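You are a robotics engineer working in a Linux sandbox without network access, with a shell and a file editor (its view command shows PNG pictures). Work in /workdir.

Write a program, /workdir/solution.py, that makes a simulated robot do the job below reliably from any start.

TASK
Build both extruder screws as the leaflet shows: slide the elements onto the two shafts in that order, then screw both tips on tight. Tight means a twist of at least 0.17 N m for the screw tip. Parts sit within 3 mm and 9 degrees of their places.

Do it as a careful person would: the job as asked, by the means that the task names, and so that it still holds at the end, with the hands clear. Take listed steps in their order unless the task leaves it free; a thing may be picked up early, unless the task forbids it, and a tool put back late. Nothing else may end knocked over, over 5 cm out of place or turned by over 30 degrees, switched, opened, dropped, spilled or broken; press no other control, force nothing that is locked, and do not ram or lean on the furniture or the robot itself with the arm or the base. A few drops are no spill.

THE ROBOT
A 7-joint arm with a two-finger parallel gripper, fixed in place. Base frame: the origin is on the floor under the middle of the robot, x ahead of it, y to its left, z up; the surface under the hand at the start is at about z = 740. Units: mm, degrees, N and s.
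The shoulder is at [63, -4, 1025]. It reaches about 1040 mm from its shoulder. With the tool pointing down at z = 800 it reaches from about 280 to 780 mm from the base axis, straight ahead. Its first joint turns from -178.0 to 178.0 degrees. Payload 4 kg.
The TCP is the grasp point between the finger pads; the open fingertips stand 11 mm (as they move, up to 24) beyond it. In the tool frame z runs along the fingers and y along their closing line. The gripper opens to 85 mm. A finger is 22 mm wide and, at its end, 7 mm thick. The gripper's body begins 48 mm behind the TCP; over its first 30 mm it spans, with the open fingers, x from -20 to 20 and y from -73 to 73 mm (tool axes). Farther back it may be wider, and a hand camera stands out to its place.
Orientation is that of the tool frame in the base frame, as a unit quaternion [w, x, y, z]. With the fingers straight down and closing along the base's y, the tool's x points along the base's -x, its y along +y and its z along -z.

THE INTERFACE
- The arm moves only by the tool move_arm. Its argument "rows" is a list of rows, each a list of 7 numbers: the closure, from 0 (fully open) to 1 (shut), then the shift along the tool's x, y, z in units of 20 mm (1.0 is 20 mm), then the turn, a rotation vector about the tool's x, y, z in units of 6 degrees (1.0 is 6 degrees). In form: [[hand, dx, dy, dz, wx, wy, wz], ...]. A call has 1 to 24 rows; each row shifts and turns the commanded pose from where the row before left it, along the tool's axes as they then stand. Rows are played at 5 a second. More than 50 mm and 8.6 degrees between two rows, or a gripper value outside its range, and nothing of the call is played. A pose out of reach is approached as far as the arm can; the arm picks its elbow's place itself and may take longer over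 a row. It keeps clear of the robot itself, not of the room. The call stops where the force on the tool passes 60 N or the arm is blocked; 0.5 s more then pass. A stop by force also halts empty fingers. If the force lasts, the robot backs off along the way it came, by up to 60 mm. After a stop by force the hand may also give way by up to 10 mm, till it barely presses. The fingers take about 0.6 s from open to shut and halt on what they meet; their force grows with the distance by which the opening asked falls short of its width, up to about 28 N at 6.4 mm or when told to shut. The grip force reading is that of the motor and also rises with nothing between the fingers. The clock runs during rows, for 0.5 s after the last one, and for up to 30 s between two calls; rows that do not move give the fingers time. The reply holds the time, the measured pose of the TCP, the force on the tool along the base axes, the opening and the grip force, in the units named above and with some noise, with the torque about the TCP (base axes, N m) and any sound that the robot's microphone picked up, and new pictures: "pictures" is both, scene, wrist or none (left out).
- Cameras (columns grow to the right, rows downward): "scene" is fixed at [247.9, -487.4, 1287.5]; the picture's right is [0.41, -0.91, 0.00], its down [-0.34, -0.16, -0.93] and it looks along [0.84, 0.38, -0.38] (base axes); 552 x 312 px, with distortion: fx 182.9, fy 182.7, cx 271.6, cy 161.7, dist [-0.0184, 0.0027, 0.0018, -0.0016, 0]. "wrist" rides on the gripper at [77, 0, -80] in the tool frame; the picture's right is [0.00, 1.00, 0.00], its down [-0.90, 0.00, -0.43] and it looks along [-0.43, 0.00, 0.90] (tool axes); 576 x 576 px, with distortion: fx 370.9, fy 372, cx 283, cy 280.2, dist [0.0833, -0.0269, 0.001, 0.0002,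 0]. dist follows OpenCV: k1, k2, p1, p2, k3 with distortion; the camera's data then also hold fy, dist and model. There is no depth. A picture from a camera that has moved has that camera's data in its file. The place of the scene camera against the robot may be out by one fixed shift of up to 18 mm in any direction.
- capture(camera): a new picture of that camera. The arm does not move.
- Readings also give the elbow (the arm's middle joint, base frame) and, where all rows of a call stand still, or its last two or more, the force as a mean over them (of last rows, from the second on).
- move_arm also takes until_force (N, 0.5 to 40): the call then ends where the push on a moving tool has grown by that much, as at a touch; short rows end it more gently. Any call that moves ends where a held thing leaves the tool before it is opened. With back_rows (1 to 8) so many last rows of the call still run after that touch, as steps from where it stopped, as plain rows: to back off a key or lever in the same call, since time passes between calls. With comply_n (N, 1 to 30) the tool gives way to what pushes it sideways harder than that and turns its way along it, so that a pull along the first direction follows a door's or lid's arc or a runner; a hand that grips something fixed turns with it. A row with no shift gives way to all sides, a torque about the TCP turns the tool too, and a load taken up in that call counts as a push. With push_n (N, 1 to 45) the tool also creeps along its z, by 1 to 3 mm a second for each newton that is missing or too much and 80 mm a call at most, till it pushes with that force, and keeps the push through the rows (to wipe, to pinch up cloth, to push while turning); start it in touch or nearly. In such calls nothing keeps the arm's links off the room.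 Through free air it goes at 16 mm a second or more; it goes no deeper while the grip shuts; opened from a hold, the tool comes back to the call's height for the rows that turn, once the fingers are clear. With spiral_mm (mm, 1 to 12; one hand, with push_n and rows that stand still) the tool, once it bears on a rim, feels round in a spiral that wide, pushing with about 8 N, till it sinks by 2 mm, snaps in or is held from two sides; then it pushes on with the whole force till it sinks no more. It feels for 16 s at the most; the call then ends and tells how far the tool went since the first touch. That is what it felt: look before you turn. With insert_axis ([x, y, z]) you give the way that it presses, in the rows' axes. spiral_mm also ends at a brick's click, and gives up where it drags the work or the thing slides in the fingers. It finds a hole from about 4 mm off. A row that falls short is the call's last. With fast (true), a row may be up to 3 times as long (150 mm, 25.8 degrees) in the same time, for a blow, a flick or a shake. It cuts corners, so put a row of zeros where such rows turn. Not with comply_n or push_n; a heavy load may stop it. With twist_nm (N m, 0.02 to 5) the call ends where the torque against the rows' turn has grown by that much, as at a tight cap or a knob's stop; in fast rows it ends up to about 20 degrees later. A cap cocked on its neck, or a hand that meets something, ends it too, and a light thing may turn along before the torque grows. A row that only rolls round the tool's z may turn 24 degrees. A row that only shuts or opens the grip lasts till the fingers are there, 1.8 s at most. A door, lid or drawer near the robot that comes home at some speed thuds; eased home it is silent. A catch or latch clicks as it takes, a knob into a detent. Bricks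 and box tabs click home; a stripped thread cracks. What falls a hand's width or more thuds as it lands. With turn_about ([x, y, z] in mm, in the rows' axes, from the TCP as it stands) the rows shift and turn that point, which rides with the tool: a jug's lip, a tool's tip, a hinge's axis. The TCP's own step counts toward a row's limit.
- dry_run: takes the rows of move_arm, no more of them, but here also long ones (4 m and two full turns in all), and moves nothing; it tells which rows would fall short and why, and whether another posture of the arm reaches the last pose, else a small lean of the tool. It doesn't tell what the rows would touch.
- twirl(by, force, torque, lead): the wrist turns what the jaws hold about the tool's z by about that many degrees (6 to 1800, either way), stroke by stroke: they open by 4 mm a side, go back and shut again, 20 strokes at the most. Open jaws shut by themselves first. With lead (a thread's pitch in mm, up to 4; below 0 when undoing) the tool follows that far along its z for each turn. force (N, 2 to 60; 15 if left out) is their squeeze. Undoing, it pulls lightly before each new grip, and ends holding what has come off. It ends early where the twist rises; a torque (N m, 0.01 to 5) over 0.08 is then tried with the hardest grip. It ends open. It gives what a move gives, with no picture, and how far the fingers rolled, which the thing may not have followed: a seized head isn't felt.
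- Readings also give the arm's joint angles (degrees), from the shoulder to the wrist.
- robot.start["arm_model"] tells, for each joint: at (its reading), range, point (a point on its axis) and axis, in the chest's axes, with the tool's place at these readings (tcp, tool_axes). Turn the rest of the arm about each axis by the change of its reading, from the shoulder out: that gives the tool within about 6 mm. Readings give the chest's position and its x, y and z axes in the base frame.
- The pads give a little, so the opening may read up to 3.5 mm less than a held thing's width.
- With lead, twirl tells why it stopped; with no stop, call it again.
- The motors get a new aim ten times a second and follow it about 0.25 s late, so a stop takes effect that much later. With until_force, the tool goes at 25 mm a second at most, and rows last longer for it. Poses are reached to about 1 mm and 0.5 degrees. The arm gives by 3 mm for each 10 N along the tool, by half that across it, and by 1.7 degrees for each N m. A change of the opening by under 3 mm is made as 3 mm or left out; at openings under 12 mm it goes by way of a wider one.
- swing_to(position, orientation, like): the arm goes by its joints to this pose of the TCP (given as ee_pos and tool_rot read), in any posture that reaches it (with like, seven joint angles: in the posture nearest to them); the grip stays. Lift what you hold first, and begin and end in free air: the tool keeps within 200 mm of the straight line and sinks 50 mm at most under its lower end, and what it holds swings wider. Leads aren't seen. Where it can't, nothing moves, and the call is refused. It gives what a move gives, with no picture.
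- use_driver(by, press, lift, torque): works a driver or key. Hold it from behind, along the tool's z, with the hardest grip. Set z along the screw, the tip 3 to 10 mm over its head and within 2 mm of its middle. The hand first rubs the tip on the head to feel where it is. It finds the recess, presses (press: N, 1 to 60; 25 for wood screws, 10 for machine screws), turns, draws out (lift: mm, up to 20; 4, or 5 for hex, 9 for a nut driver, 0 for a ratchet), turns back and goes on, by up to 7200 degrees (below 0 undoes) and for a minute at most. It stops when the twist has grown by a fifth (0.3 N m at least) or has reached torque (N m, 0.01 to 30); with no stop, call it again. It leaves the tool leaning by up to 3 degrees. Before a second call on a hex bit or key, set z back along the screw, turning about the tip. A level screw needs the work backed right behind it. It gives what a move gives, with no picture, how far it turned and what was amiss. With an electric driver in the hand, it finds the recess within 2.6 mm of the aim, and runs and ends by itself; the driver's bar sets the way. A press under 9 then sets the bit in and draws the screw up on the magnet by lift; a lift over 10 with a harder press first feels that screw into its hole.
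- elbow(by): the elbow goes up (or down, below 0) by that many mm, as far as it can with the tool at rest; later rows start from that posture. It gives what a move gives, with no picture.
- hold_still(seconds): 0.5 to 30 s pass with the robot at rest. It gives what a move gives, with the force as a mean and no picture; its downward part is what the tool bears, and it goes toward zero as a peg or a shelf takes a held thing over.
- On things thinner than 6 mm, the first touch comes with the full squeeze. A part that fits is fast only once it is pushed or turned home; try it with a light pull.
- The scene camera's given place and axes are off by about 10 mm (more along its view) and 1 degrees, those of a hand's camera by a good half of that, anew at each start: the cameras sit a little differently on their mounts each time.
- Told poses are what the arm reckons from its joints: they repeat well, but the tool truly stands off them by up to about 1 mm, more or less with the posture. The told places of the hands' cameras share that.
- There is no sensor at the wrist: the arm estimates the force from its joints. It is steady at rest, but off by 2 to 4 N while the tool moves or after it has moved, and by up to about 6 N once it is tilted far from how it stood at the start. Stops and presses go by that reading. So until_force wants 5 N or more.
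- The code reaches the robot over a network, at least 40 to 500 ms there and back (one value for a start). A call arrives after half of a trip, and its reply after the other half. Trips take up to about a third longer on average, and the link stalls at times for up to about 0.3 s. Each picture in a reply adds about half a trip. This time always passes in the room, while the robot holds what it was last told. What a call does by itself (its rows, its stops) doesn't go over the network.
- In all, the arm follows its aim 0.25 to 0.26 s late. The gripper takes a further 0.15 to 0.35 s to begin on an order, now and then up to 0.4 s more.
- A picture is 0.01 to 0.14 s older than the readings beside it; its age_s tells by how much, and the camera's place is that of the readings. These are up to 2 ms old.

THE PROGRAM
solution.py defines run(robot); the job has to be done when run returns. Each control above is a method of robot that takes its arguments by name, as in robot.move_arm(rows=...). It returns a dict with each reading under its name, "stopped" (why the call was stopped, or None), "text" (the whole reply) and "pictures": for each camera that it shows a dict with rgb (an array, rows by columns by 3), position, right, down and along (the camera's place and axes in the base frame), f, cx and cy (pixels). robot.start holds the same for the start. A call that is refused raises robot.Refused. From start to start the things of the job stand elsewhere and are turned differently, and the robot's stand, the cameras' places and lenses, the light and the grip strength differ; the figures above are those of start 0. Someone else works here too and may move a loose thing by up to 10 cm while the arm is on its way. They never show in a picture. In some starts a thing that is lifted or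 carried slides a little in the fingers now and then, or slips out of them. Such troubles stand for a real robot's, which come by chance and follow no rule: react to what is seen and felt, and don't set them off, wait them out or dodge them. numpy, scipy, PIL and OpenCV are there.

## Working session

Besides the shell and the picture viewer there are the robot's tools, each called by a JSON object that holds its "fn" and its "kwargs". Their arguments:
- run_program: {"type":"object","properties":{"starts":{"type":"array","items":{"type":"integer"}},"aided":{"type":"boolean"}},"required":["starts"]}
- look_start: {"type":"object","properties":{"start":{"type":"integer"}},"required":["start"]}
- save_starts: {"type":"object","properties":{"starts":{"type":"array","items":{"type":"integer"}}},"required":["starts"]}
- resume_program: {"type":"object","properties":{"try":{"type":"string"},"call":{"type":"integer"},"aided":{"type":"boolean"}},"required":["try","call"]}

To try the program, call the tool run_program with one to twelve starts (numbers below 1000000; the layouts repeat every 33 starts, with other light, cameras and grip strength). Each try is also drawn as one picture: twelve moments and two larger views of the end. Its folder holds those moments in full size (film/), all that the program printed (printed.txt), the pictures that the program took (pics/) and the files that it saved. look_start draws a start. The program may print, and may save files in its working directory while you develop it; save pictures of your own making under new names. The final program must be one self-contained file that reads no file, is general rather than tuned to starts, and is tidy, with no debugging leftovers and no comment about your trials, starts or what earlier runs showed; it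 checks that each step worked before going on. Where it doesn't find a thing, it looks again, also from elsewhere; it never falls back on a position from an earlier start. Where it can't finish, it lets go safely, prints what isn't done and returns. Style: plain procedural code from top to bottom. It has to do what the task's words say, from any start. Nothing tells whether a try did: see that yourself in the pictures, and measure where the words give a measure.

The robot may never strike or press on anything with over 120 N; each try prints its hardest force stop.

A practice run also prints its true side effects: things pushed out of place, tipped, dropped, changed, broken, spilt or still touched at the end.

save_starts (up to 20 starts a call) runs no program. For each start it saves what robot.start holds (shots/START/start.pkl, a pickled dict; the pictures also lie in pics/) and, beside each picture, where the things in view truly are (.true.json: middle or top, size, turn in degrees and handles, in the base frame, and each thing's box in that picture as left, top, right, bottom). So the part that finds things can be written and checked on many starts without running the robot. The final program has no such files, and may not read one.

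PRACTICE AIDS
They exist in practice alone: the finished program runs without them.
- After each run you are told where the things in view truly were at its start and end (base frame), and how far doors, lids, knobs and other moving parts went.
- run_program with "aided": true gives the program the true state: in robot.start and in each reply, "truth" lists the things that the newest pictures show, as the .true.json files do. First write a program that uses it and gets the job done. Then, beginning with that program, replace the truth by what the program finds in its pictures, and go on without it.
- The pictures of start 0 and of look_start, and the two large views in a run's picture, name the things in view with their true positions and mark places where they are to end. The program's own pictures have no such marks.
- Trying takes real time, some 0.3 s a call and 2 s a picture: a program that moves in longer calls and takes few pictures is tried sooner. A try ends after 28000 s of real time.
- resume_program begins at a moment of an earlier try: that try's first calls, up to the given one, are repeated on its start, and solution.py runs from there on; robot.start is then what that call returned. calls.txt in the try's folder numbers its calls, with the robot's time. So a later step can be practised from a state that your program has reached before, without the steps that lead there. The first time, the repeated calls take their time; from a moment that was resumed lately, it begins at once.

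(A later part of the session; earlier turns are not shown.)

{"fn": "run_program", "kwargs": {"starts": [130,323,127,209,213,327], "aided": true}}

```text
start 130: the program ran to its end; ended at 571 s after 294 calls; force stops 0; side effects: none; picture: runs/061_start130/film.png
truly, at the start (base frame, mm): conveying element middle [417.0, 168.0, 753.0], turned 162.0 degrees; kneading block middle [499.0, 250.0, 750.0], turned -108.0 degrees; reverse element middle [596.0, 233.0, 747.0], turned -132.0 degrees; conveying element middle [749.0, 75.0, 753.0], turned -25.0 degrees; mixing element middle [676.0, 19.0, 748.0], turned -68.0 degrees; kneading block middle [727.0, 152.0, 750.0], turned -70.0 degrees; conveying element middle [704.0, 242.0, 753.0], turned -52.0 degrees; conveying element middle [398.0, 5.0, 753.0], turned 149.0 degrees; kneading block middle [383.0, -62.0, 750.0], turned 79.0 degrees; reverse element middle [723.0, -120.0, 747.0], turned 82.0 degrees; conveying element middle [479.0, 146.0, 753.0], turned -174.0 degrees; mixing element middle [716.0, -210.0, 748.0], turned 27.0 degrees; kneading block middle [438.0, -181.0, 750.0], turned -32.0 degrees; conveying element middle [580.0, -156.0, 753.0], turned 64.0 degrees; screw tip middle [694.0, 356.0, 754.0], turned -56.0 degrees; screw tip middle [671.0, -73.0, 754.0], turned -1.0 degrees
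truly, at the end (base frame, mm): conveying element middle [417.0, 168.0, 753.0], turned 162.0 degrees; kneading block middle [499.0, 250.0, 750.0], turned -108.0 degrees; reverse element middle [590.0, 95.0, 829.0], turned -90.0 degrees; conveying element middle [590.0, 95.0, 789.0], turned -90.0 degrees; mixing element middle [601.0, 61.0, 764.0], turned -151.0 degrees; kneading block middle [590.0, 95.0, 812.0], turned -90.0 degrees; conveying element middle [590.0, 5.0, 789.0], turned -90.0 degrees; conveying element middle [398.0, 5.0, 753.0], turned 149.0 degrees; kneading block middle [383.0, -62.0, 750.0], turned 79.0 degrees; reverse element middle [590.0, 5.0, 829.0], turned -90.0 degrees; conveying element middle [590.0, 5.0, 849.0], turned -90.0 degrees; mixing element middle [590.0, 96.0, 870.0], turned -30.0 degrees; kneading block middle [590.0, 5.0, 812.0], turned 90.0 degrees; conveying element middle [590.0, 95.0, 849.0], turned 90.0 degrees; screw tip middle [694.0, 356.0, 754.0], turned -56.0 degrees; screw tip middle [671.0, -73.0, 754.0], turned -1.0 degrees
A reverse part has left the fingers; looking for it.
A mixing part has left the fingers; looking for it.
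Stopped: no mixing part was found within reach.
Not done: mixing on shaft 2; kneading on shaft 1; kneading on shaft 2; conveying on shaft 1; conveying on shaft 2; tip on shaft 1; tip on shaft 2

start 323: the program ran to its end; ended at 1557 s after 688 calls; force stops 0; side effects: none; picture: runs/061_start323/film.png
truly, at the start (base frame, mm): conveying element middle [690.0, 357.0, 753.0], turned 22.0 degrees; kneading block middle [357.0, 101.0, 750.0], turned 94.0 degrees; reverse element middle [522.0, 263.0, 747.0], turned -122.0 degrees; conveying element middle [434.0, 39.0, 753.0], turned 79.0 degrees; mixing element middle [343.0, 7.0, 748.0], turned -108.0 degrees; kneading block middle [608.0, 137.0, 750.0], turned -52.0 degrees; conveying element middle [443.0, 118.0, 753.0], turned 171.0 degrees; conveying element middle [638.0, -104.0, 753.0], turned -123.0 degrees; kneading block middle [555.0, -148.0, 750.0], turned -86.0 degrees; reverse element middle [386.0, -236.0, 747.0], turned 179.0 degrees; conveying element middle [699.0, 68.0, 753.0], turned 160.0 degrees; mixing element middle [664.0, -187.0, 748.0], turned 23.0 degrees; kneading block middle [667.0, 8.0, 750.0], turned -80.0 degrees; conveying element middle [594.0, -232.0, 753.0], turned -158.0 degrees; screw tip middle [714.0, 259.0, 754.0], turned 166.0 degrees; screw tip middle [444.0, -21.0, 754.0], turned -14.0 degrees
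truly, at the end (base frame, mm): conveying element middle [540.0, -45.0, 849.0], turned 87.0 degrees; kneading block middle [540.0, -45.0, 888.0], turned 85.0 degrees; reverse element middle [540.0, 45.0, 829.0], turned 89.0 degrees; conveying element middle [540.0, -45.0, 911.0], turned 84.0 degrees; mixing element middle [540.0, -45.0, 870.0], turned -153.0 degrees; kneading block middle [540.0, 45.0, 888.0], turned -95.0 degrees; conveying element middle [540.0, 45.0, 911.0], turned -95.0 degrees; conveying element middle [540.0, 45.0, 849.0], turned -93.0 degrees; kneading block middle [540.0, -45.0, 812.0], turned -91.0 degrees; reverse element middle [540.0, -45.0, 829.0], turned -92.0 degrees; conveying element middle [540.0, -45.0, 789.0], turned -91.0 degrees; mixing element middle [540.0, 45.0, 870.0], turned 26.0 degrees; kneading block middle [540.0, 45.0, 812.0], turned -92.0 degrees; conveying element middle [540.0, 45.0, 789.0], turned 89.0 degrees; screw tip middle [540.0, -45.0, 938.0], turned -165.0 degrees; screw tip middle [540.0, 45.0, 938.0], turned 132.0 degrees
Not done: the tip of shaft 1 was not felt to be tight and home; the tip of shaft 2 was not felt to be tight and home

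start 127: the program ran to its end; ended at 1818 s after 703 calls; force stops 0; side effects: none; picture: runs/061_start127/film.png
truly, at the start (base frame, mm): conveying element middle [787.0, 67.0, 753.0], turned -176.0 degrees; kneading block middle [796.0, 280.0, 750.0], turned -16.0 degrees; reverse element middle [552.0, 39.0, 747.0], turned 125.0 degrees; conveying element middle [738.0, 95.0, 753.0], turned 168.0 degrees; mixing element middle [678.0, -186.0, 748.0], turned -13.0 degrees; kneading block middle [753.0, -12.0, 750.0], turned 68.0 degrees; conveying element middle [752.0, -168.0, 753.0], turned -20.0 degrees; conveying element middle [517.0, -272.0, 753.0], turned 102.0 degrees; kneading block middle [602.0, -284.0, 750.0], turned -79.0 degrees; reverse element middle [723.0, -100.0, 747.0], turned 105.0 degrees; conveying element middle [562.0, -105.0, 753.0], turned 83.0 degrees; mixing element middle [700.0, -20.0, 748.0], turned -167.0 degrees; kneading block middle [795.0, -255.0, 750.0], turned 169.0 degrees; conveying element middle [701.0, -394.0, 753.0], turned -177.0 degrees; screw tip middle [461.0, -93.0, 754.0], turned -144.0 degrees; screw tip middle [705.0, -284.0, 754.0], turned -76.0 degrees
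truly, at the end (base frame, mm): conveying element middle [640.0, -95.0, 789.0], turned -91.0 degrees; kneading block middle [640.0, -95.0, 812.0], turned 88.0 degrees; reverse element middle [640.0, -5.0, 829.0], turned 89.0 degrees; conveying element middle [640.0, -95.0, 849.0], turned -93.0 degrees; mixing element middle [640.0, -5.0, 870.0], turned -92.0 degrees; kneading block middle [640.0, -5.0, 888.0], turned 88.0 degrees; conveying element middle [640.0, -5.0, 849.0], turned -92.0 degrees; conveying element middle [640.0, -5.0, 789.0], turned 90.0 degrees; kneading block middle [640.0, -5.0, 812.0], turned -91.0 degrees; reverse element middle [640.0, -95.0, 829.0], turned -93.0 degrees; conveying element middle [640.0, -95.0, 911.0], turned -96.0 degrees; mixing element middle [640.0, -95.0, 870.0], turned -94.0 degrees; kneading block middle [640.0, -95.0, 888.0], turned -95.0 degrees; conveying element middle [640.0, -5.0, 911.0], turned -96.0 degrees; screw tip middle [640.0, -5.0, 938.0], turned -61.0 degrees; screw tip middle [640.0, -95.0, 938.0], turned 76.0 degrees
A conveying part has left the fingers; looking for it.
A conveying part has left the fingers; looking for it.
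Not done: the tip of shaft 1 was not felt to be tight and home; the tip of shaft 2 was not felt to be tight and home

start 209: the program ran to its end; ended at 1658 s after 671 calls; force stops 0; side effects: none; picture: runs/061_start209/film.png
truly, at the start (base frame, mm): conveying element middle [731.0, -5.0, 753.0], turned -97.0 degrees; kneading block middle [491.0, -27.0, 750.0], turned -146.0 degrees; reverse element middle [734.0, 162.0, 747.0], turned -131.0 degrees; conveying element middle [568.0, 285.0, 753.0], turned 90.0 degrees; mixing element middle [495.0, 36.0, 748.0], turned -29.0 degrees; kneading block middle [594.0, 203.0, 750.0], turned -85.0 degrees; conveying element middle [677.0, 147.0, 753.0], turned -77.0 degrees; conveying element middle [543.0, -250.0, 753.0], turned 98.0 degrees; kneading block middle [756.0, -126.0, 750.0], turned -142.0 degrees; reverse element middle [620.0, -154.0, 747.0], turned -175.0 degrees; conveying element middle [632.0, 276.0, 753.0], turned 79.0 degrees; mixing element middle [553.0, -200.0, 748.0], turned 101.0 degrees; kneading block middle [732.0, -241.0, 750.0], turned -61.0 degrees; conveying element middle [691.0, -153.0, 753.0], turned -117.0 degrees; screw tip middle [733.0, 54.0, 754.0], turned 122.0 degrees; screw tip middle [629.0, -266.0, 754.0], turned -179.0 degrees
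truly, at the end (base frame, mm): conveying element middle [590.0, 45.0, 789.0], turned -92.0 degrees; kneading block middle [590.0, -45.0, 888.0], turned 85.0 degrees; reverse element middle [590.0, -45.0, 829.0], turned -92.0 degrees; conveying element middle [590.0, -45.0, 911.0], turned 84.0 degrees; mixing element middle [590.0, -45.0, 870.0], turned 86.0 degrees; kneading block middle [590.0, 45.0, 812.0], turned -92.0 degrees; conveying element middle [590.0, 45.0, 849.0], turned -94.0 degrees; conveying element middle [590.0, 45.0, 911.0], turned 84.0 degrees; kneading block middle [590.0, 45.0, 888.0], turned -95.0 degrees; reverse element middle [590.0, 45.0, 829.0], turned 89.0 degrees; conveying element middle [590.0, -45.0, 789.0], turned 89.0 degrees; mixing element middle [590.0, 45.0, 870.0], turned 146.0 degrees; kneading block middle [590.0, -45.0, 812.0], turned 89.0 degrees; conveying element middle [590.0, -45.0, 849.0], turned -93.0 degrees; screw tip middle [590.0, -45.0, 938.0], turned 173.0 degrees; screw tip middle [590.0, 45.0, 938.0], turned -96.0 degrees
Not done: the tip of shaft 1 was not felt to be tight and home; the tip of shaft 2 was not felt to be tight and home

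start 213: the program ran to its end; ended at 1749 s after 671 calls; force stops 0; side effects: none; picture: runs/061_start213/film.png
truly, at the start (base frame, mm): conveying element middle [570.0, -3.0, 753.0], turned -141.0 degrees; kneading block middle [611.0, 101.0, 750.0], turned -116.0 degrees; reverse element middle [676.0, 208.0, 747.0], turned 46.0 degrees; conveying element middle [462.0, 246.0, 753.0], turned -143.0 degrees; mixing element middle [636.0, 284.0, 748.0], turned 142.0 degrees; kneading block middle [758.0, 161.0, 750.0], turned -68.0 degrees; conveying element middle [837.0, 18.0, 753.0], turned 60.0 degrees; conveying element middle [687.0, -328.0, 753.0], turned -105.0 degrees; kneading block middle [616.0, -184.0, 750.0], turned 100.0 degrees; reverse element middle [626.0, -25.0, 747.0], turned -62.0 degrees; conveying element middle [828.0, -162.0, 753.0], turned 106.0 degrees; mixing element middle [734.0, -181.0, 748.0], turned -127.0 degrees; kneading block middle [633.0, -250.0, 750.0], turned -166.0 degrees; conveying element middle [774.0, -21.0, 753.0], turned -129.0 degrees; screw tip middle [635.0, -128.0, 754.0], turned 164.0 degrees; screw tip middle [546.0, -238.0, 754.0], turned 3.0 degrees
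truly, at the end (base frame, mm): conveying element middle [690.0, 45.0, 789.0], turned 89.0 degrees; kneading block middle [690.0, -45.0, 888.0], turned -95.0 degrees; reverse element middle [690.0, 45.0, 829.0], turned -90.0 degrees; conveying element middle [690.0, -45.0, 789.0], turned -91.0 degrees; mixing element middle [690.0, 45.0, 870.0], turned 27.0 degrees; kneading block middle [690.0, 45.0, 888.0], turned -95.0 degrees; conveying element middle [690.0, -45.0, 849.0], turned 87.0 degrees; conveying element middle [690.0, 45.0, 849.0], turned -93.0 degrees; kneading block middle [690.0, -45.0, 812.0], turned 89.0 degrees; reverse element middle [690.0, -45.0, 829.0], turned -93.0 degrees; conveying element middle [690.0, 45.0, 911.0], turned -96.0 degrees; mixing element middle [690.0, -45.0, 870.0], turned -155.0 degrees; kneading block middle [690.0, 45.0, 812.0], turned 89.0 degrees; conveying element middle [690.0, -45.0, 911.0], turned -96.0 degrees; screw tip middle [690.0, -45.0, 938.0], turned -73.0 degrees; screw tip middle [690.0, 45.0, 938.0], turned 104.0 degrees
Not done: the tip of shaft 1 was not felt to be tight and home; the tip of shaft 2 was not felt to be tight and home

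start 327: the program ran to its end; ended at 1578 s after 685 calls; force stops 0; side effects: none; picture: runs/061_start327/film.png
truly, at the start (base frame, mm): conveying element middle [624.0, 201.0, 753.0], turned 20.0 degrees; kneading block middle [687.0, 301.0, 750.0], turned -149.0 degrees; reverse element middle [713.0, -105.0, 747.0], turned 74.0 degrees; conveying element middle [559.0, 313.0, 753.0], turned 131.0 degrees; mixing element middle [751.0, 52.0, 748.0], turned -47.0 degrees; kneading block middle [456.0, 126.0, 750.0], turned 90.0 degrees; conveying element middle [436.0, 295.0, 753.0], turned -15.0 degrees; conveying element middle [638.0, -243.0, 753.0], turned 169.0 degrees; kneading block middle [485.0, -44.0, 750.0], turned -43.0 degrees; reverse element middle [328.0, -122.0, 747.0], turned 3.0 degrees; conveying element middle [716.0, -303.0, 753.0], turned 66.0 degrees; mixing element middle [713.0, 108.0, 748.0], turned 36.0 degrees; kneading block middle [665.0, 16.0, 750.0], turned 28.0 degrees; conveying element middle [449.0, 77.0, 753.0], turned -77.0 degrees; screw tip middle [650.0, 391.0, 754.0], turned 178.0 degrees; screw tip middle [653.0, -154.0, 754.0], turned -146.0 degrees
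truly, at the end (base frame, mm): conveying element middle [590.0, 5.0, 911.0], turned 84.0 degrees; kneading block middle [590.0, 95.0, 888.0], turned -94.0 degrees; reverse element middle [590.0, 95.0, 829.0], turned 88.0 degrees; conveying element middle [590.0, 5.0, 849.0], turned 87.0 degrees; mixing element middle [590.0, 95.0, 870.0], turned -34.0 degrees; kneading block middle [590.0, 5.0, 812.0], turned 89.0 degrees; conveying element middle [590.0, 5.0, 789.0], turned 89.0 degrees; conveying element middle [590.0, 95.0, 789.0], turned 89.0 degrees; kneading block middle [590.0, 95.0, 812.0], turned -91.0 degrees; reverse element middle [590.0, 5.0, 829.0], turned 88.0 degrees; conveying element middle [590.0, 95.0, 849.0], turned 88.0 degrees; mixing element middle [590.0, 5.0, 870.0], turned 26.0 degrees; kneading block middle [590.0, 5.0, 888.0], turned -94.0 degrees; conveying element middle [590.0, 95.0, 911.0], turned -96.0 degrees; screw tip middle [590.0, 5.0, 938.0], turned -160.0 degrees; screw tip middle [590.0, 95.0, 938.0], turned -52.0 degrees
Not done: the tip of shaft 1 was not felt to be tight and home; the tip of shaft 2 was not felt to be tight and home
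```

```bash
cd /workdir && for s in 323 127 209 213 327; do echo == $s; grep "# lever_tip" runs/061_start$s/trace.txt | tr '\n' ' '; echo; done; grep -A1 "lever_tip" runs/061_start323/trace.txt | cut -c1-150 | head -60
```

```text
== 323
   # lever_tip 0.135    # lever_tip 0.103    # lever_tip 0.111    # lever_tip 0.131    # lever_tip 0.147    # lever_tip 0.100 
== 127
   # lever_tip 0.174    # lever_tip 0.168    # lever_tip 0.165    # lever_tip 0.165    # lever_tip 0.172    # lever_tip 0.184 
== 209
   # lever_tip 0.142    # lever_tip 0.140    # lever_tip 0.181    # lever_tip 0.151    # lever_tip 0.147    # lever_tip 0.124 
== 213
   # lever_tip 0.176    # lever_tip 0.152    # lever_tip 0.165    # lever_tip 0.147    # lever_tip 0.149    # lever_tip 0.160 
== 327
   # lever_tip 0.155    # lever_tip 0.156    # lever_tip 0.161    # lever_tip 0.151    # lever_tip 0.155    # lever_tip 0.152 
355  set_opening<lever_tip t701.3 r495.0 [540.0, 45.7, 950.8] h32 t0 F[0.9, 0.5, 0.6] Tz0.01 w85.2 g0.0 j[-33, 56, -84, 86, 55, 88, -18]   
      tip [(138.0, 938.0)]
356  lever_tip<turn_tip t703.6 r496.0 [540.1, 45.4, 941.4] h96 t0 F[-0.1, 0.1, 0.2] Tz0.03 w85.2 g0.1 j[-33, 64, -94, 87, 64, 95, 40]   
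      tip [(138.0, 938.0)]
357  lever_tip<turn_tip t705.2 r497.0 [566.9, 43.9, 940.8] h96 t0 F[-1.0, -0.4, -0.9] Tz0.07 w85.2 g0.1 j[-31, 65, -93, 81, 66, 97, 43]   
      tip [(138.0, 938.0)]
358  lever_tip<turn_tip t707.5 r499.1 [571.8, 45.4, 938.7] h96 t-3 F[-32.8, -12.9, -0.9] Tz0.5 w85.6 g0.1 j[-26, 66, -91, 76, 66, 101, 46]   
      tip [(138.0, 938.0)]
359 hold_still lever_tip<turn_tip t712.0 r504.0 [571.8, 45.4, 938.7] h96 t-3 F[-32.8, -12.8, -0.9] Tz0.51 w85.6 g0.3 j[-26, 65, -91, 76, 66, 101, 46] 
      tip [(138.0, 938.0)]
360  lever_tip<turn_tip t714.0 r505.5 [567.7, 43.5, 941.6] h95 t-0 F[1.8, 1.4, 0.1] Tz-0.02 w85.2 g0.2 j[-31, 65, -93, 81, 66, 96, 43]   
      tip [(138.0, 938.0)]
361  lever_tip<turn_tip t716.5 r508.0 [571.8, 45.8, 937.9] h96 t-2 F[-32.6, -13.3, 0.3] Tz0.59 w85.6 g0.7 j[-27, 66, -90, 76, 66, 101, 46]   
      tip [(138.0, 938.0)]
362 hold_still lever_tip<turn_tip t721.1 r513.3 [571.8, 45.8, 937.9] h96 t-3 F[-32.5, -13.1, 0.4] Tz0.6 w85.6 g0.3 j[-27, 66, -90, 76, 66, 101, 46] {'
      tip [(138.0, 938.0)]
363  lever_tip<turn_tip t723.0 r515.3 [567.1, 44.8, 940.7] h95 t0 F[2.0, 0.7, -0.1] Tz-0.01 w85.2 g0.1 j[-31, 65, -93, 81, 65, 96, 43]   
      tip [(138.0, 938.0)]
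364  lever_tip<turn_tip t725.6 r517.5 [572.0, 44.2, 938.1] h96 t-3 F[-32.5, -11.4, -1.8] Tz0.37 w85.6 g0.2 j[-27, 66, -91, 76, 66, 101, 45]   
      tip [(138.0, 938.0)]
365 hold_still lever_tip<turn_tip t730.1 r522.0 [572.0, 44.2, 938.1] h96 t-3 F[-32.6, -11.4, -1.7] Tz0.38 w85.6 g0.3 j[-27, 66, -91, 76, 66, 101, 45] 
      tip [(138.0, 938.0)]
366  lever_tip<turn_tip t732.1 r523.5 [566.5, 42.9, 941.3] h95 t-0 F[1.8, 1.0, 1.5] Tz0.04 w85.2 g0.1 j[-31, 65, -93, 81, 66, 96, 43]   
      tip [(138.0, 938.0)]
367  lever_tip<turn_tip t734.6 r526.0 [571.8, 45.8, 937.9] h96 t-2 F[-35.0, -12.3, -1.1] Tz0.5 w85.6 g0.2 j[-27, 66, -91, 76, 66, 101, 45]   
      tip [(138.0, 938.0)]
368 hold_still lever_tip<turn_tip t739.2 r530.6 [571.8, 45.8, 937.8] h96 t-2 F[-34.4, -12.7, -0.9] Tz0.5 w85.6 g0.9 j[-27, 66, -91, 76, 66, 101, 45] {
      tip [(138.0, 938.0)]
369  lever_tip<turn_tip t741.1 r532.2 [566.9, 43.7, 940.6] h95 t0 F[0.6, 0.6, -0.2] Tz-0.03 w85.2 g0.0 j[-31, 65, -93, 81, 65, 96, 43]   
      tip [(138.0, 938.0)]
370  lever_tip<turn_tip t742.1 r532.8 [539.4, 44.8, 941.1] h95 t0 F[2.1, -0.6, 0.8] Tz0.12 w85.2 g0.1 j[-33, 64, -95, 87, 64, 95, 39]   
      tip [(138.0, 938.0)]
   # lever_tip 0.135
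   # turn_tip False
--
408  set_opening<lever_tip t843.1 r644.1 [539.5, 44.8, 950.4] h49 t-0 F[1.5, 0.9, 0.0] Tz-0.02 w85.2 g0.1 j[-33, 58, -88, 86, 59, 91, -4]   
      tip [(134.0, 938.0)]
409  lever_tip<turn_tip t845.3 r644.9 [539.2, 45.3, 941.0] h95 t0 F[1.6, -1.0, 0.9] Tz0.0 w85.2 g0.0 j[-33, 65, -96, 87, 65, 96, 39]   
      tip [(134.0, 938.0)]
410  lever_tip<turn_tip t846.8 r645.5 [567.2, 44.0, 941.1] h95 t0 F[-1.0, -0.5, -0.9] Tz-0.09 w85.2 g0.2 j[-31, 65, -94, 81, 66, 97, 43]   
      tip [(134.0, 938.0)]
411  lever_tip<turn_tip t849.2 r647.6 [571.8, 45.7, 938.6] h97 t-3 F[-33.6, -11.9, -0.7] Tz0.36 w85.6 g1.4 j[-27, 66, -92, 76, 67, 102, 45]   
      tip [(134.0, 938.0)]
412 hold_still lever_tip<turn_tip t853.7 r651.7 [571.8, 45.7, 938.7] h97 t-3 F[-33.7, -11.9, -0.6] Tz0.36 w85.6 g0.8 j[-27, 66, -92, 76, 67, 102, 45] 
      tip [(134.0, 938.0)]
413  lever_tip<turn_tip t855.7 r653.4 [567.6, 43.9, 941.1] h96 t-0 F[0.5, -0.8, 0.0] Tz-0.03 w85.2 g0.0 j[-31, 66, -94, 81, 66, 97, 43]   
      tip [(134.0, 938.0)]
414  lever_tip<turn_tip t858.0 r655.4 [571.9, 44.9, 938.3] h96 t-3 F[-33.7, -12.7, 0.0] Tz0.54 w85.6 g0.9 j[-26, 66, -92, 75, 66, 102, 45]   
      tip [(134.0, 938.0)]
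415 hold_still lever_tip<turn_tip t862.6 r659.3 [571.9, 44.9, 938.3] h96 t-3 F[-33.5, -12.5, 0.2] Tz0.52 w85.6 g0.4 j[-26, 66, -92, 75, 66, 102, 45] {
      tip [(134.0, 938.0)]
416  lever_tip<turn_tip t864.5 r660.9 [567.0, 43.8, 940.7] h95 t-0 F[1.3, 0.1, 0.5] Tz0.07 w85.2 g0.0 j[-31, 65, -94, 81, 66, 97, 43]   
      tip [(134.0, 938.0)]
417  lever_tip<turn_tip t866.9 r663.5 [571.8, 45.5, 938.3] h96 t-3 F[-34.9, -11.6, -2.5] Tz0.41 w85.6 g1.2 j[-27, 66, -92, 76, 67, 102, 45]   
      tip [(134.0, 938.0)]
418 hold_still lever_tip<turn_tip t871.4 r667.6 [571.8, 45.5, 938.3] h96 t-3 F[-35.0, -11.6, -2.4] Tz0.41 w85.6 g0.7 j[-27, 66, -92, 76, 67, 102, 45] 
      tip [(134.0, 938.0)]
419  lever_tip<turn_tip t873.3 r669.4 [567.3, 43.7, 941.3] h95 t0 F[0.6, 0.5, 1.0] Tz-0.11 w85.2 g0.0 j[-31, 66, -94, 81, 67, 98, 43]   
      tip [(134.0, 938.0)]
420  lever_tip<turn_tip t875.7 r671.3 [571.9, 44.9, 938.2] h96 t-3 F[-34.8, -11.7, -1.1] Tz0.41 w85.6 g1.4 j[-27, 66, -92, 76, 67, 102, 45]   
```

```bash
cd /workdir && grep -n "mixing 0 DONE" runs/061_start130/trace.txt; awk '/mixing 0 DONE/{f=1} f' runs/061_start130/trace.txt | cut -c1-230 | head -90
```

```text
317:   # fit_part mixing 0 DONE
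   # fit_part mixing 0 DONE
   # choose_part mixing [676.  20.] doubt1.8 h92 t35->35 back0.0 cost1.5 direct1
214  travel<hover t391.6 r270.5 [677.2, 12.1, 992.0] h92 t35 F[-0.3, -0.2, -0.4] Tz0.05 w42.1 g0.1 j[-31, 61, -56, 44, 11, 89, 87]   
215 VIEW 55 pick<fit_part 
   # measure mixing [676.2  18.8] z740.0 -> [676.  19.] yaw113.1 c0.12 s0.41  TRUE [('mixing', [676.0, 19.0, 748.0], -68.0, 0)]
   # inspect_part ok1 axisNone TRUE [('mixing', [676.0, 19.0, 748.0], 0)]
216 elbow travel<hover t394.7 r273.0 [677.1, 12.5, 992.4] h92 t35 F[-2.4, -0.1, -1.7] Tz-0.18 w42.1 g0.1 j[-20, 53, -14, 44, -23, 92, 103] {'by': 300}  
217  travel<hover t395.7 r273.6 [675.8, 13.1, 992.3] h92 t35 F[-0.2, -0.1, -1.5] Tz-0.01 w42.1 g0.1 j[-20, 53, -14, 45, -23, 91, 104]   
218  descend<come_near t397.5 r274.4 [676.2, 12.4, 812.5] h92 t35 F[1.6, -0.3, -0.3] Tz0.19 w42.1 g0.0 j[-20, 63, -12, 58, -24, 72, 115]   
219 VIEW 56 pick<fit_part 
   # measure mixing [676.  19.] z740.0 -> [676.2  18.7] yaw-8.0 c0.04 s0.40  TRUE [('mixing', [676.0, 19.0, 748.0], -68.0, 0)]
220  pick<fit_part t400.4 r276.3 [676.4, 12.4, 767.3] h92 t35 F[-0.2, -1.9, -0.4] Tz0.11 w42.1 g0.1 j[-20, 67, -13, 58, -24, 68, 118] {'until_force': 8}  
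221  set_opening<pick t402.3 r277.3 [676.4, 11.9, 767.9] h92 t35 F[0.3, -0.9, -1.5] Tz0.1 w28.9 g19.9 j[-20, 67, -13, 58, -24, 68, 118]   
222  rise<pick t403.8 r278.3 [675.5, 11.9, 958.1] h92 t35 F[1.6, 0.6, -0.3] Tz0.09 w0.0 g16.3 j[-20, 54, -12, 49, -24, 87, 107]  stopped in row 5: the held thing left the tool; the commanded pose is now the measured one ['stopped 
   # pick h92 t35->35 back0.0 cost1.9 direct1
223  rise<travel t404.6 r278.7 [675.7, 12.4, 992.1] h92 t35 F[0.2, -0.6, -1.1] Tz0.09 w0.0 g15.6 j[-19, 52, -13, 45, -24, 91, 104]   
224  travel<look_from_above t408.0 r280.3 [612.9, 10.4, 1068.9] h1 t10 F[0.2, 0.1, -2.2] Tz0.02 w0.0 g16.6 j[10, 27, 16, 69, -8, 76, 6]   
225 VIEW 57 look_from_above<search 
   # spot_strays [[600.0, 61.0]]
226  travel<look_from_above t411.7 r285.7 [617.4, 45.3, 1066.4] h5 t11 F[1.2, -1.1, 0.6] Tz-0.05 w0.0 g15.9 j[13, 27, 14, 70, -8, 74, 6]   
227 VIEW 58 look_from_above<search 
   # spot_strays [[601.0, 61.0]]
228  travel<look_from_above t416.0 r291.8 [459.3, 47.2, 1073.6] h6 t6 F[0.1, -1.8, 0.3] Tz0.03 w0.0 g16.5 j[18, 8, 13, 93, -2, 74, 2]   
229 VIEW 59 look_from_above<search 
   # spot_strays [[600.0, 61.0]]
230  travel<look_from_above t419.7 r297.0 [451.3, 37.4, 1080.4] h5 t0 F[0.6, -0.2, -1.9] Tz-0.14 w0.0 g16.5 j[16, 11, 14, 88, -3, 81, 3]   
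231 VIEW 60 look_from_above<search 
   # spot_strays [[592.0, 61.0]]
232  travel<look_from_above t424.4 r302.3 [528.4, -79.0, 1068.4] h-10 t9 F[-0.6, 0.6, -1.1] Tz-0.02 w0.0 g16.1 j[7, 16, 23, 85, -7, 71, 6]   
233 VIEW 61 look_from_above<search 
   # spot_strays []
234  travel<look_from_above t428.8 r308.1 [398.1, -199.1, 1079.3] h-30 t-0 F[2.1, 0.7, 0.6] Tz0.02 w0.0 g16.2 j[-6, 12, 31, 88, -6, 82, 7]   
235 VIEW 62 look_from_above<search 
   # spot_strays []
236  travel<look_from_above t433.8 r313.6 [216.3, -360.5, 1080.5] h-67 t0 F[-1.7, -1.2, -2.6] Tz0.11 w0.0 g16.5 j[-31, 13, 46, 89, -9, 82, 11]   
237 VIEW 63 look_from_above<search 
   # spot_strays []
238  travel<look_from_above t438.4 r318.9 [394.7, -468.1, 1057.8] h-55 t20 F[-3.6, -1.3, -2.3] Tz0.19 w0.0 g16.3 j[-29, 25, 40, 81, -22, 60, 16]   
239 VIEW 64 look_from_above<search 
   # spot_strays []
240  travel<look_from_above t443.0 r324.0 [534.5, -326.2, 1058.9] h-35 t20 F[-1.2, -3.0, -1.6] Tz0.15 w0.0 g16.2 j[-12, 24, 34, 80, -19, 60, 14]   
241 VIEW 65 look_from_above<search 
   # spot_strays []
242  travel<look_from_above t447.6 r329.1 [616.8, -144.0, 1058.5] h-14 t20 F[-1.5, -2.0, -2.2] Tz0.15 w0.0 g15.8 j[3, 23, 27, 80, -14, 59, 11]   
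243 VIEW 66 look_from_above<search 
   # spot_strays [[605.0, 58.0]]
244  travel<look_from_above t452.0 r334.0 [633.2, 55.2, 1059.4] h5 t20 F[-0.7, -0.1, -2.3] Tz0.04 w0.0 g16.0 j[19, 23, 21, 80, -11, 59, 8]   
245 VIEW 67 look_from_above<search 
   # spot_strays [[604.0, 61.0]]
246  travel<look_from_above t456.3 r338.7 [529.2, 169.1, 1068.7] h20 t10 F[-1.2, -2.0, -0.6] Tz0.04 w0.0 g16.6 j[30, 19, 15, 80, -6, 72, 5]   
247 VIEW 68 look_from_above<search 
   # spot_strays []
248  travel<look_from_above t460.8 r344.2 [354.2, 259.5, 1080.1] h42 t-0 F[0.5, -1.8, 0.3] Tz-0.03 w0.0 g16.8 j[45, 11, 5, 88, -1, 81, 2]   
249 VIEW 69 look_from_above<search 
   # spot_strays []
250  travel<look_from_above t465.4 r350.2 [144.7, 384.6, 1079.4] h77 t-0 F[-0.5, -0.7, -3.4] Tz0.12 w0.0 g16.7 j[69, 12, -11, 87, 2, 82, -3]   
251 VIEW 70 look_from_above<search 
   # spot_strays []
252  travel<look_from_above t469.9 r355.8 [300.2, 523.3, 1058.5] h65 t20 F[0.5, -0.3, 1.2] Tz0.12 w0.0 g16.1 j[61, 23, -6, 79, 3, 58, -2]   
253 VIEW 71 look_from_above<search 
   # spot_strays []
254  travel<look_from_above t474.3 r360.9 [463.0, 410.0, 1058.4] h45 t20 F[-1.4, -1.3, -2.1] Tz0.04 w0.0 g17.0 j[46, 22, 2, 80, -2, 58, 1]   
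255 VIEW 72 look_from_above<search 
   # spot_strays []
256  travel<look_from_above t478.8 r365.9 [578.9, 248.0, 1058.1] h26 t20 F[2.3, -1.4, -0.8] Tz0.14 w0.0 g16.1 j[31, 22, 8, 80, -5, 58, 4]   
257 VIEW 73 look_from_above<search 
   # spot_strays []
258  travel<look_from_above t483.6 r371.0 [533.4, 218.9, 1068.6] h-25 t10 F[0.6, 0.0, 1.1] Tz-0.06 w0.0 g16.1 j[44, 25, 24, 72, -2, 78, -48]   
259 VIEW 74 look_from_above<search 
   # spot_strays []
260  travel<look_from_above t487.8 r376.2 [473.9, 94.4, 1071.1] h-39 t6 F[1.4, 0.2, -1.8] Tz0.12 w0.0 g16.1 j[38, 13, 27, 88, -1, 76, -50]   
261 VIEW 75 look_from_above<search 
   # spot_strays [[600.0, 62.0]]
262  travel<look_from_above t493.6 r382.0 [481.9, -10.8, 1077.6] h50 t3 F[0.4, 0.0, -2.4] Tz-0.01 w0.0 g16.4 j[10, 14, 18, 85, -7, 80, 58]   
263 VIEW 76 look_from_above<search 
   # spot_strays [[600.0, 61.0]]
264  travel<look_from_above t497.7 r387.2 [538.0, -125.9, 1068.6] h36 t10 F[-1.2, -1.1, -1.2] Tz0.07 w0.0 g15.7 j[-4, 22, 25, 78, -18, 78, 65]   
265 VIEW 77 look_from_above<search 
   # spot_strays []
266  travel<look_from_above t502.0 r392.1 [393.2, -256.3, 1077.0] h14 t3 F[-0.6, 1.2, -0.2] Tz-0.07 w0.0 g16.3 j[-14, 14, 33, 86, -10, 80, 62]   
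267 VIEW 78 look_from_above<search 
   # spot_strays []
268  travel<look_from_above t506.8 r397.9 [179.5, -404.1, 1077.3] h-22 t2 F[0.9, -3.0, -1.4] Tz-0.07 w0.0 g16.7 j[-40, 17, 49, 86, -15, 82, 67]   
269 VIEW 79 look_from_above<search 
   # spot_strays []
270  travel<look_from_above t511.1 r403.0 [371.4, -496.1, 1060.9] h-10 t17 F[0.0, -1.4, -1.7] Tz0.06 w0.0 g16.5 j[-46, 34, 38, 65, -36, 82, 72]   
271 VIEW 80 look_from_above<search 
   # spot_strays []
   # choose_part mixing [ 225. -395.] doubt6.8 h-132 t35->35 back0.0 cost0.3 direct1
272  set_opening<pick t514.6 r407.1 [371.1, -496.1, 1061.4] h-10 t17 F[0.0, -1.1, -0.5] Tz0.06 w42.1 g0.1 j[-46, 33, 38, 66, -36, 82, 72]   
```

```bash
cd /workdir && cat src/b_geo.py src/h_plan.py src/i_survey.py
```

```text
# ---------------------------------------------------------------- geometry

def wrap(angle, period=360.0):
    return (angle + period / 2) % period - period / 2


def direction(angle):
    """Level unit vector(s) at that many degrees from the base's x."""
    a = np.radians(angle)
    return np.stack([np.cos(a), np.sin(a)], -1)


def azimuth(point):
    return np.degrees(np.arctan2(point[1] - SHOULDER[1], point[0] - SHOULDER[0]))


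def at_height(xy, z):
    xy = np.asarray(xy, float)
    return np.concatenate([xy[..., :2], np.broadcast_to(z, xy.shape[:-1])[..., None]], -1)


def from_frame(frame, uv):
    """Base x, y of points given in a level frame (x, y, heading)."""
    uv = np.asarray(uv, float)
    return frame[:2] + uv[..., :1] * direction(frame[2]) + uv[..., 1:2] * direction(frame[2] + 90)


def into_frame(frame, xy):
    d = np.asarray(xy, float)[..., :2] - frame[:2]
    return np.stack([d @ direction(frame[2]), d @ direction(frame[2] + 90)], -1)


def tool_axes(heading, tilt):
    """The tool's axes with its camera side toward heading and the fingers swung that way by tilt."""
    c, s = direction(heading)
    ct, st = direction(tilt)
    return np.array([[c * ct, s, c * st], [s * ct, -c, s * st], [st, 0.0, -ct]])


def measured_axes(reading):
    q = reading["tool_rot"]
    return Rotation.from_quat([q[1], q[2], q[3], q[0]]).as_matrix()


# ---------------------------------------------------------------- choosing how to hold the hand

def box_surface(box, spacing):
    ticks = [np.linspace(low, high, int(np.ceil((high - low) / spacing)) + 1) for low, high in box]
    points = np.stack(np.meshgrid(*ticks, indexing="ij"), -1).reshape(-1, 3)
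    return points[np.any(np.isclose(points[:, :, None], np.array(box, float)), axis=(1, 2))]


def finger_points(opening):
    return np.vstack([box_surface(box, 4 if box[2][1] > 0 else 8) for box in finger_boxes(opening)])


def body_points():
    """The gripper's body, the camera and the wrist, in the tool frame."""
    boxes = [((-21, 21), (-40, 40), (-80, -48)), ((-55, -30), (-20, 20), (-127, -78)),
             ((30, 100), (-20, 20), (-122, -78)), ((30, 82), (-46, 46), (-168, -132))]
    ring = 39 * direction(np.arange(0, 360, 15))
    return np.vstack([box_surface(box, 9) for box in boxes] + [at_height(ring, z) for z in np.arange(-80, -330, -10.0)])


def gap(beside, above):
    """Distance to an upright solid, from the distances beside it and above it."""
    return np.where((beside > 0) & (above > 0), np.hypot(beside, above), np.maximum(beside, above))


def shaft_columns(w, which=(0, 1)):
    shafts = from_frame(w.stand, SHAFTS)
    return [(shafts[i], radius, top) for i in which
            for radius, top in ((17.5, SEAT_Z), (14.5, w.stack_top[i]), (7.0, SHAFT_TOP_Z))]


def neighbour_columns(w, part):
    return [(other.xy, RADIUS[other.kind] + (1 if stands(other) else 5), ground_z(w, other.xy) + 29)
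            for other in w.parts if other is not part and np.linalg.norm(other.xy - part.xy) < 180]


def clearance(w, points, columns):
    """Least distance of each set of points from the columns, the plate, the leaflet and the back of the bench."""
    x, y, z = np.moveaxis(points.astype(np.float32), -1, 0)
    u, v = np.moveaxis(np.abs(into_frame(w.stand, points)) - PLATE_HALF, -1, 0)
    least = gap(gap(u, v), z - PLATE_Z)
    if w.leaflet is not None:
        u, v = np.moveaxis(into_frame(w.leaflet, points), -1, 0)
        least = np.minimum(least, gap(np.abs(v) - LEAFLET_HALF, 0.57 * (z - TABLE_Z) - 0.82 * u) - 3)
        least = np.minimum(least, np.minimum(gap(100 - u, z - 890), 180 - u))
    for xy, radius, top in columns:
        least = np.minimum(least, gap(np.hypot(x - xy[0], y - xy[1]) - radius, z - top))
    return least.min(-1)


def may_lean(w, part):
    """Whether a part is so near to something else that it may be leaning on it."""
    return clearance(w, at_height([part.xy], PART_MIDDLE_Z), neighbour_columns(w, part)) < RADIUS[part.kind] + 3


def reach_cost(place, fingers, least_bend=-30):
    """0 where the arm takes that TCP place and finger direction with ease, inf where it cannot."""
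    wrist = place - WRIST_TO_TCP * fingers - SHOULDER
    out, span = np.hypot(wrist[..., 0], wrist[..., 1]), np.linalg.norm(wrist, axis=-1)
    slope = np.arctan2(wrist[..., 2], out)
    upper = slope + np.arccos(np.clip((UPPER_ARM ** 2 + span ** 2 - FOREARM ** 2) / (2 * UPPER_ARM * span), -1, 1))
    fore = slope - np.arccos(np.clip((FOREARM ** 2 + span ** 2 - UPPER_ARM ** 2) / (2 * FOREARM * span), -1, 1))
    along = np.sum(wrist[..., :2] * fingers[..., :2], -1) / out
    bend = np.degrees(np.arctan2(along * np.sin(fore) - fingers[..., 2] * np.cos(fore),
                                 along * np.cos(fore) + fingers[..., 2] * np.sin(fore)))
    cost = np.maximum(span - 690, 0) / 15 + np.maximum(15 - bend, 0) / 12 + np.maximum(np.degrees(upper) - 78, 0) / 6
    possible = (275 < span) & (span < 728) & (least_bend < bend) & (bend < 112) & (upper < np.radians(87))
    return np.where(possible, cost, np.inf)


def grasp_offset(heading, tilt, back=0.0):
    """From the foot of a part's axis to the TCP that grasps it, with the fingertips just off the bench."""
    cos, sin = direction(tilt)
    return at_height(-(12 * sin + back) * direction(heading), 2 + 24 * cos + 11 * abs(sin))


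def pose_costs(xy, foot_z, headings, tilt, back):
    """TCP places, tool axes and reach costs for a part with its foot at one place, for many headings."""
    axes = np.array([tool_axes(h, tilt) for h in headings])
    places = at_height(xy, foot_z) + grasp_offset(headings, tilt, back)
    high = np.array([tool_axes(h, travel_tilt(tilt))[:, 2] for h in headings])
    cost = reach_cost(places, axes[:, :, 2]) + np.maximum(reach_cost(at_height(places, LEAN_Z), axes[:, :, 2]),
                                                          reach_cost(at_height(places, TRAVEL_Z), high, 3))
    return places, axes, cost + ((headings - azimuth(xy)) / 75) ** 4 / 3


def tightness(room, ample):
    return np.where(room > 0.5, 12 * (np.maximum(ample - room, 0) / ample) ** 2, np.inf)


def clear_grasps(w, part, headings, tilt, back, width):
    """Those of the grasps at the given headings that are clear of everything and within reach, with their costs."""
    foot_z = ground_z(w, part.xy)
    places, axes, cost = pose_costs(part.xy, foot_z, headings, tilt, back)
    ok = np.isfinite(cost) & (np.abs(headings - azimuth(part.xy)) < 140)
    if not ok.any():
        return []
    columns = shaft_columns(w) + neighbour_columns(w, part)
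    opening = width + (13 if stands(part) else 19)
    fingers, body = (clearance(w, places[ok, None] + points @ axes[ok].transpose(0, 2, 1), columns)
                     for points in (finger_points(opening), body_points()))
    costs = cost[ok] + tightness(fingers, 9) + tightness(body - 2, 14) + TILTS.get(tilt, 0)
    for failed in part.failed:
        costs += np.maximum(6 - np.hypot(headings[ok] - failed.heading, tilt - failed.tilt) / 6, 0)
    return [SimpleNamespace(kind=part.kind, foot_z=foot_z, heading=heading, tilt=tilt, release_tilt=tilt, back=back,
                            width=width, opening=opening, cost=cost, direct=False)
            for heading, cost in zip(headings[ok], costs) if np.isfinite(cost)]


def all_round(xy):
    return azimuth(xy) + np.arange(-135.0, 136.0, 5.0)


def upright_grasps(w, part, tables):
    """Grasps for a standing part. One is direct if the part can go from it to the shaft without being set down."""
    options = [option for tilt in TILTS for back in {0.0, 4.0 * (tilt > 20) - 4.0 * (tilt < 0)}
               for option in clear_grasps(w, part, all_round(part.xy), tilt, back, 2 * RADIUS[part.kind])]
    for option in options:
        if part.kind == "tip":
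            onward = IMPOSSIBLE if option.tilt else 0.0
        elif option.tilt not in tables:
            onward = IMPOSSIBLE
        elif part.yaw is None:
            onward = tables[option.tilt].costs.min()
        else:
            onward = threading_plan(w, tables[option.tilt], part.kind, part.yaw - option.heading)[0]
        option.direct = onward < DETOUR
        option.cost += min(onward, DETOUR) + abs(option.back) / 4
    return options


def swinging_grasps(w, part, headings, way, back):
    """Grasps after which the fingers are swung by a quarter turn, or nearly so, before they open.

    way is 1 to raise the end toward the heading, -1 to raise the other and 0 where either will do.
    """
    options = []
    for tilt in TILTS:
        release_tilt = np.clip(tilt + 90 * (way or np.sign(11 - tilt)), -40, 62)
        if abs(release_tilt - tilt) > 60:
            for option in clear_grasps(w, part, headings, tilt, back, 2 * RADIUS[part.kind]):
                option.release_tilt = release_tilt
                option.cost += (90 - abs(release_tilt - tilt)) / 5
                options.append(option)
    return options


def righting_grasps(w, part):
    """Grasps that stand a lying part up."""
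    options = []
    for end in (0, 180):
        heading = azimuth(part.xy) + wrap(part.axis + end - azimuth(part.xy))
        way = np.round(direction(heading) @ part.top[:2])
        for option in swinging_grasps(w, part, heading + np.arange(-20, 21, 5), way, 6.0 * way * (part.kind == "tip")):
            option.cost += ((option.heading - heading) / 8) ** 2
            options.append(option)
    return options


def shifting_grasps(w, part):
    """Grasps that hold a part in whatever way, only to take it to a better place."""
    options = [option for tilt in TILTS for back in np.array([0.0, 4.0, 8.0, 11.0]) * (1 if tilt >= 0 else -1)
               for option in clear_grasps(w, part, all_round(part.xy), tilt, back, 2 * RADIUS[part.kind])]
    for option in options:
        skew = 0.0 if part.axis is None else wrap(option.heading - part.axis, 90)
        option.cost += DETOUR + (skew / 12) ** 2 + (option.back / 3) ** 2
    return options


def threading_table(w, shaft, tilt):
    """For each heading: the cost of lowering an element along a shaft, and how low its foot can be taken."""
    xy, seat = from_frame(w.stand, SHAFTS[shaft]), w.stack_top[shaft]
    headings = azimuth(xy) + np.arange(-120.0, 121.0, 5.0)
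    columns = shaft_columns(w, [1 - shaft]) + shaft_columns(w, [shaft])[2:]
    hand = np.vstack([finger_points(42.0)[::3], body_points()])
    depths, costs = np.unique(np.maximum(seat, [836.0, 850.0, 862.0, 878.0, 898.0])), []
    for depth in depths:
        places, axes, cost = pose_costs(xy, depth, headings, tilt, 2.0)
        room = clearance(w, places[:, None] + hand @ axes.transpose(0, 2, 1), columns)
        cost = np.minimum(cost + tightness(room - 3, 8), IMPOSSIBLE)
        costs.append(maximum_filter1d(cost, 3) + (depth - depths[0]) / 8)
    return SimpleNamespace(headings=headings, costs=np.min(costs, axis=0), depths=depths[np.argmin(costs, axis=0)])


def threading_plan(w, table, kind, turn):
    """Cost, heading and lowest foot height for an element whose lobes are turned that far from the hand's heading."""
    period = 60 if kind == "mixing" else 180
    headings = w.stand[2] + 90 - wrap(turn, period) + period * np.arange(-6, 7)
    costs = np.interp(headings, table.headings, table.costs, left=IMPOSSIBLE, right=IMPOSSIBLE)
    heading = headings[np.argmin(costs)]
    return costs.min(), heading, table.depths[np.argmin(np.abs(table.headings - heading))]


def choose_grasp(w, part, tables):
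    if part.askew:
        options = shifting_grasps(w, part)
    elif part.axis is not None:
        options = righting_grasps(w, part) + shifting_grasps(w, part)
    elif part.top[2] < -0.7:
        options = swinging_grasps(w, part, all_round(part.xy), 0, 0.0) + shifting_grasps(w, part)
    else:
        options = upright_grasps(w, part, tables) or shifting_grasps(w, part)
    return min(options, key=lambda option: option.cost, default=None)


# ---------------------------------------------------------------- looking round

def update_map(w, view, least_seen=0.8):
    """Enters what a view shows into the list of loose parts."""
    found, is_bare = spot_parts(w, view, least_seen)
    w.parts = [part for part in w.parts if not is_bare(part.xy)]
    for new in found:
        w.parts.sort(key=lambda part: np.linalg.norm(part.xy - new.xy))
        matches = sum(np.linalg.norm(part.xy - new.xy) < SAME_PLACE for part in w.parts)
        if not matches:
            w.parts.append(new)
            continue
        del w.parts[1:matches]
        known = w.parts[0]
        if new.doubt < 1.25 * known.doubt:
            known.kind, known.xy, known.doubt = new.kind, new.xy, new.doubt
        elif new.kind != known.kind:
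            known.doubt += 0.5


def forget(w, part):
    w.parts = [other for other in w.parts if other is not part]


def find_stand(w, first_view):
    """Looks for the stand until it is seen whole from above, and returns that view."""
    guess, _ = spot_plate(w, first_view)
    targets = [SHOULDER[:2] + 560 * direction(angle) for angle in (0, 35, 70, -35, -70)]
    while guess is not None or targets:
        for _ in range(3):
            view = look_from_above(w, targets.pop(0) if guess is None else guess[:2], by_joints=True)
            guess, whole = spot_plate(w, view)
            if whole:
                w.stand = guess
                if fit_stand(w, [view], 12) >= 3:
                    return view
            if guess is None:
                break
        guess = None
    raise Trouble("the stand with the shafts was not found")


def survey(w, first_view):
    """Measures the stand and the camera's seat, and finds the leaflet and the parts."""
    views = [find_stand(w, first_view)]
    for uv in [(-140, 0), (-140, 260), (130, 260), (130, 0), (130, -260), (-140, -260)]:
        views.append(look_from_above(w, from_frame(w.stand, uv)))
    for turn, tilt, above_axis in [(-80, 25, 10), (-40, 0, 15), (0, 10, -5), (40, 0, 15), (80, 25, 10)]:
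        views.append(look_along(w, at_height(w.stand, PLATE_Z), w.stand[2] + turn, tilt, above_axis))
    if min([fit_stand(w, views, reach) for reach in (12, 4, 3)][1:]) < 12:
        raise Trouble("the stand could not be measured")
    w.shafts, w.leaflet = from_frame(w.stand, SHAFTS), find_leaflet(w, views)
    for view in views:
        update_map(w, view)


def search_places(w):
    """Places from which the whole bench can be seen, each with the hand's heading."""
    ahead = azimuth(w.stand)
    places = [SHOULDER[:2] + out * direction(angle) for out, apart in ((400, 36), (700, 20))
              for angle in ahead + np.arange(-(72 // apart), 72 // apart + 1) * apart]
    places += list(from_frame(w.stand, [(-90, 0), (100, 0), (0, 140), (0, -140)]))
    return [(place, azimuth(place) + turn) for place in places
            for turn in (0, 45 * np.sign(ahead - azimuth(place) + 0.1))]


def search(w, kind, place, heading):
    """Looks keenly for a part that is missed: also for half-hidden ones and for strays."""
    view = look_from_above(w, place, heading)
    for xy in spot_strays(w, view, kind):
        if all(np.linalg.norm(xy - part.xy) > SAME_PLACE for part in w.parts):
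            w.parts.append(new_part(kind, xy, askew=True))
    update_map(w, view, least_seen=0.55)


def shows_again(w, view, part):
    """Whether a part that could not be measured is at least seen; its place is then taken from this view."""
    places = spot_strays(w, view, part.kind) + [seen.xy for seen in spot_parts(w, view, 0.55)[0]]
    xy = next((xy for xy in places if np.linalg.norm(xy - part.xy) < SAME_PLACE), None)
    if xy is not None:
        part.xy = xy
    return xy is not None or ground_z(w, part.xy) > TABLE_Z


def look_at_shafts(w):
    """A slanted view of both shafts, always from the same place."""
    rise(w)
    set_opening(w, 42)
    side = 55 if azimuth(w.stand) < w.stand[2] else -55
    return look_along(w, at_height(w.stand, 880), azimuth(w.stand) + side, 35, 12)
```

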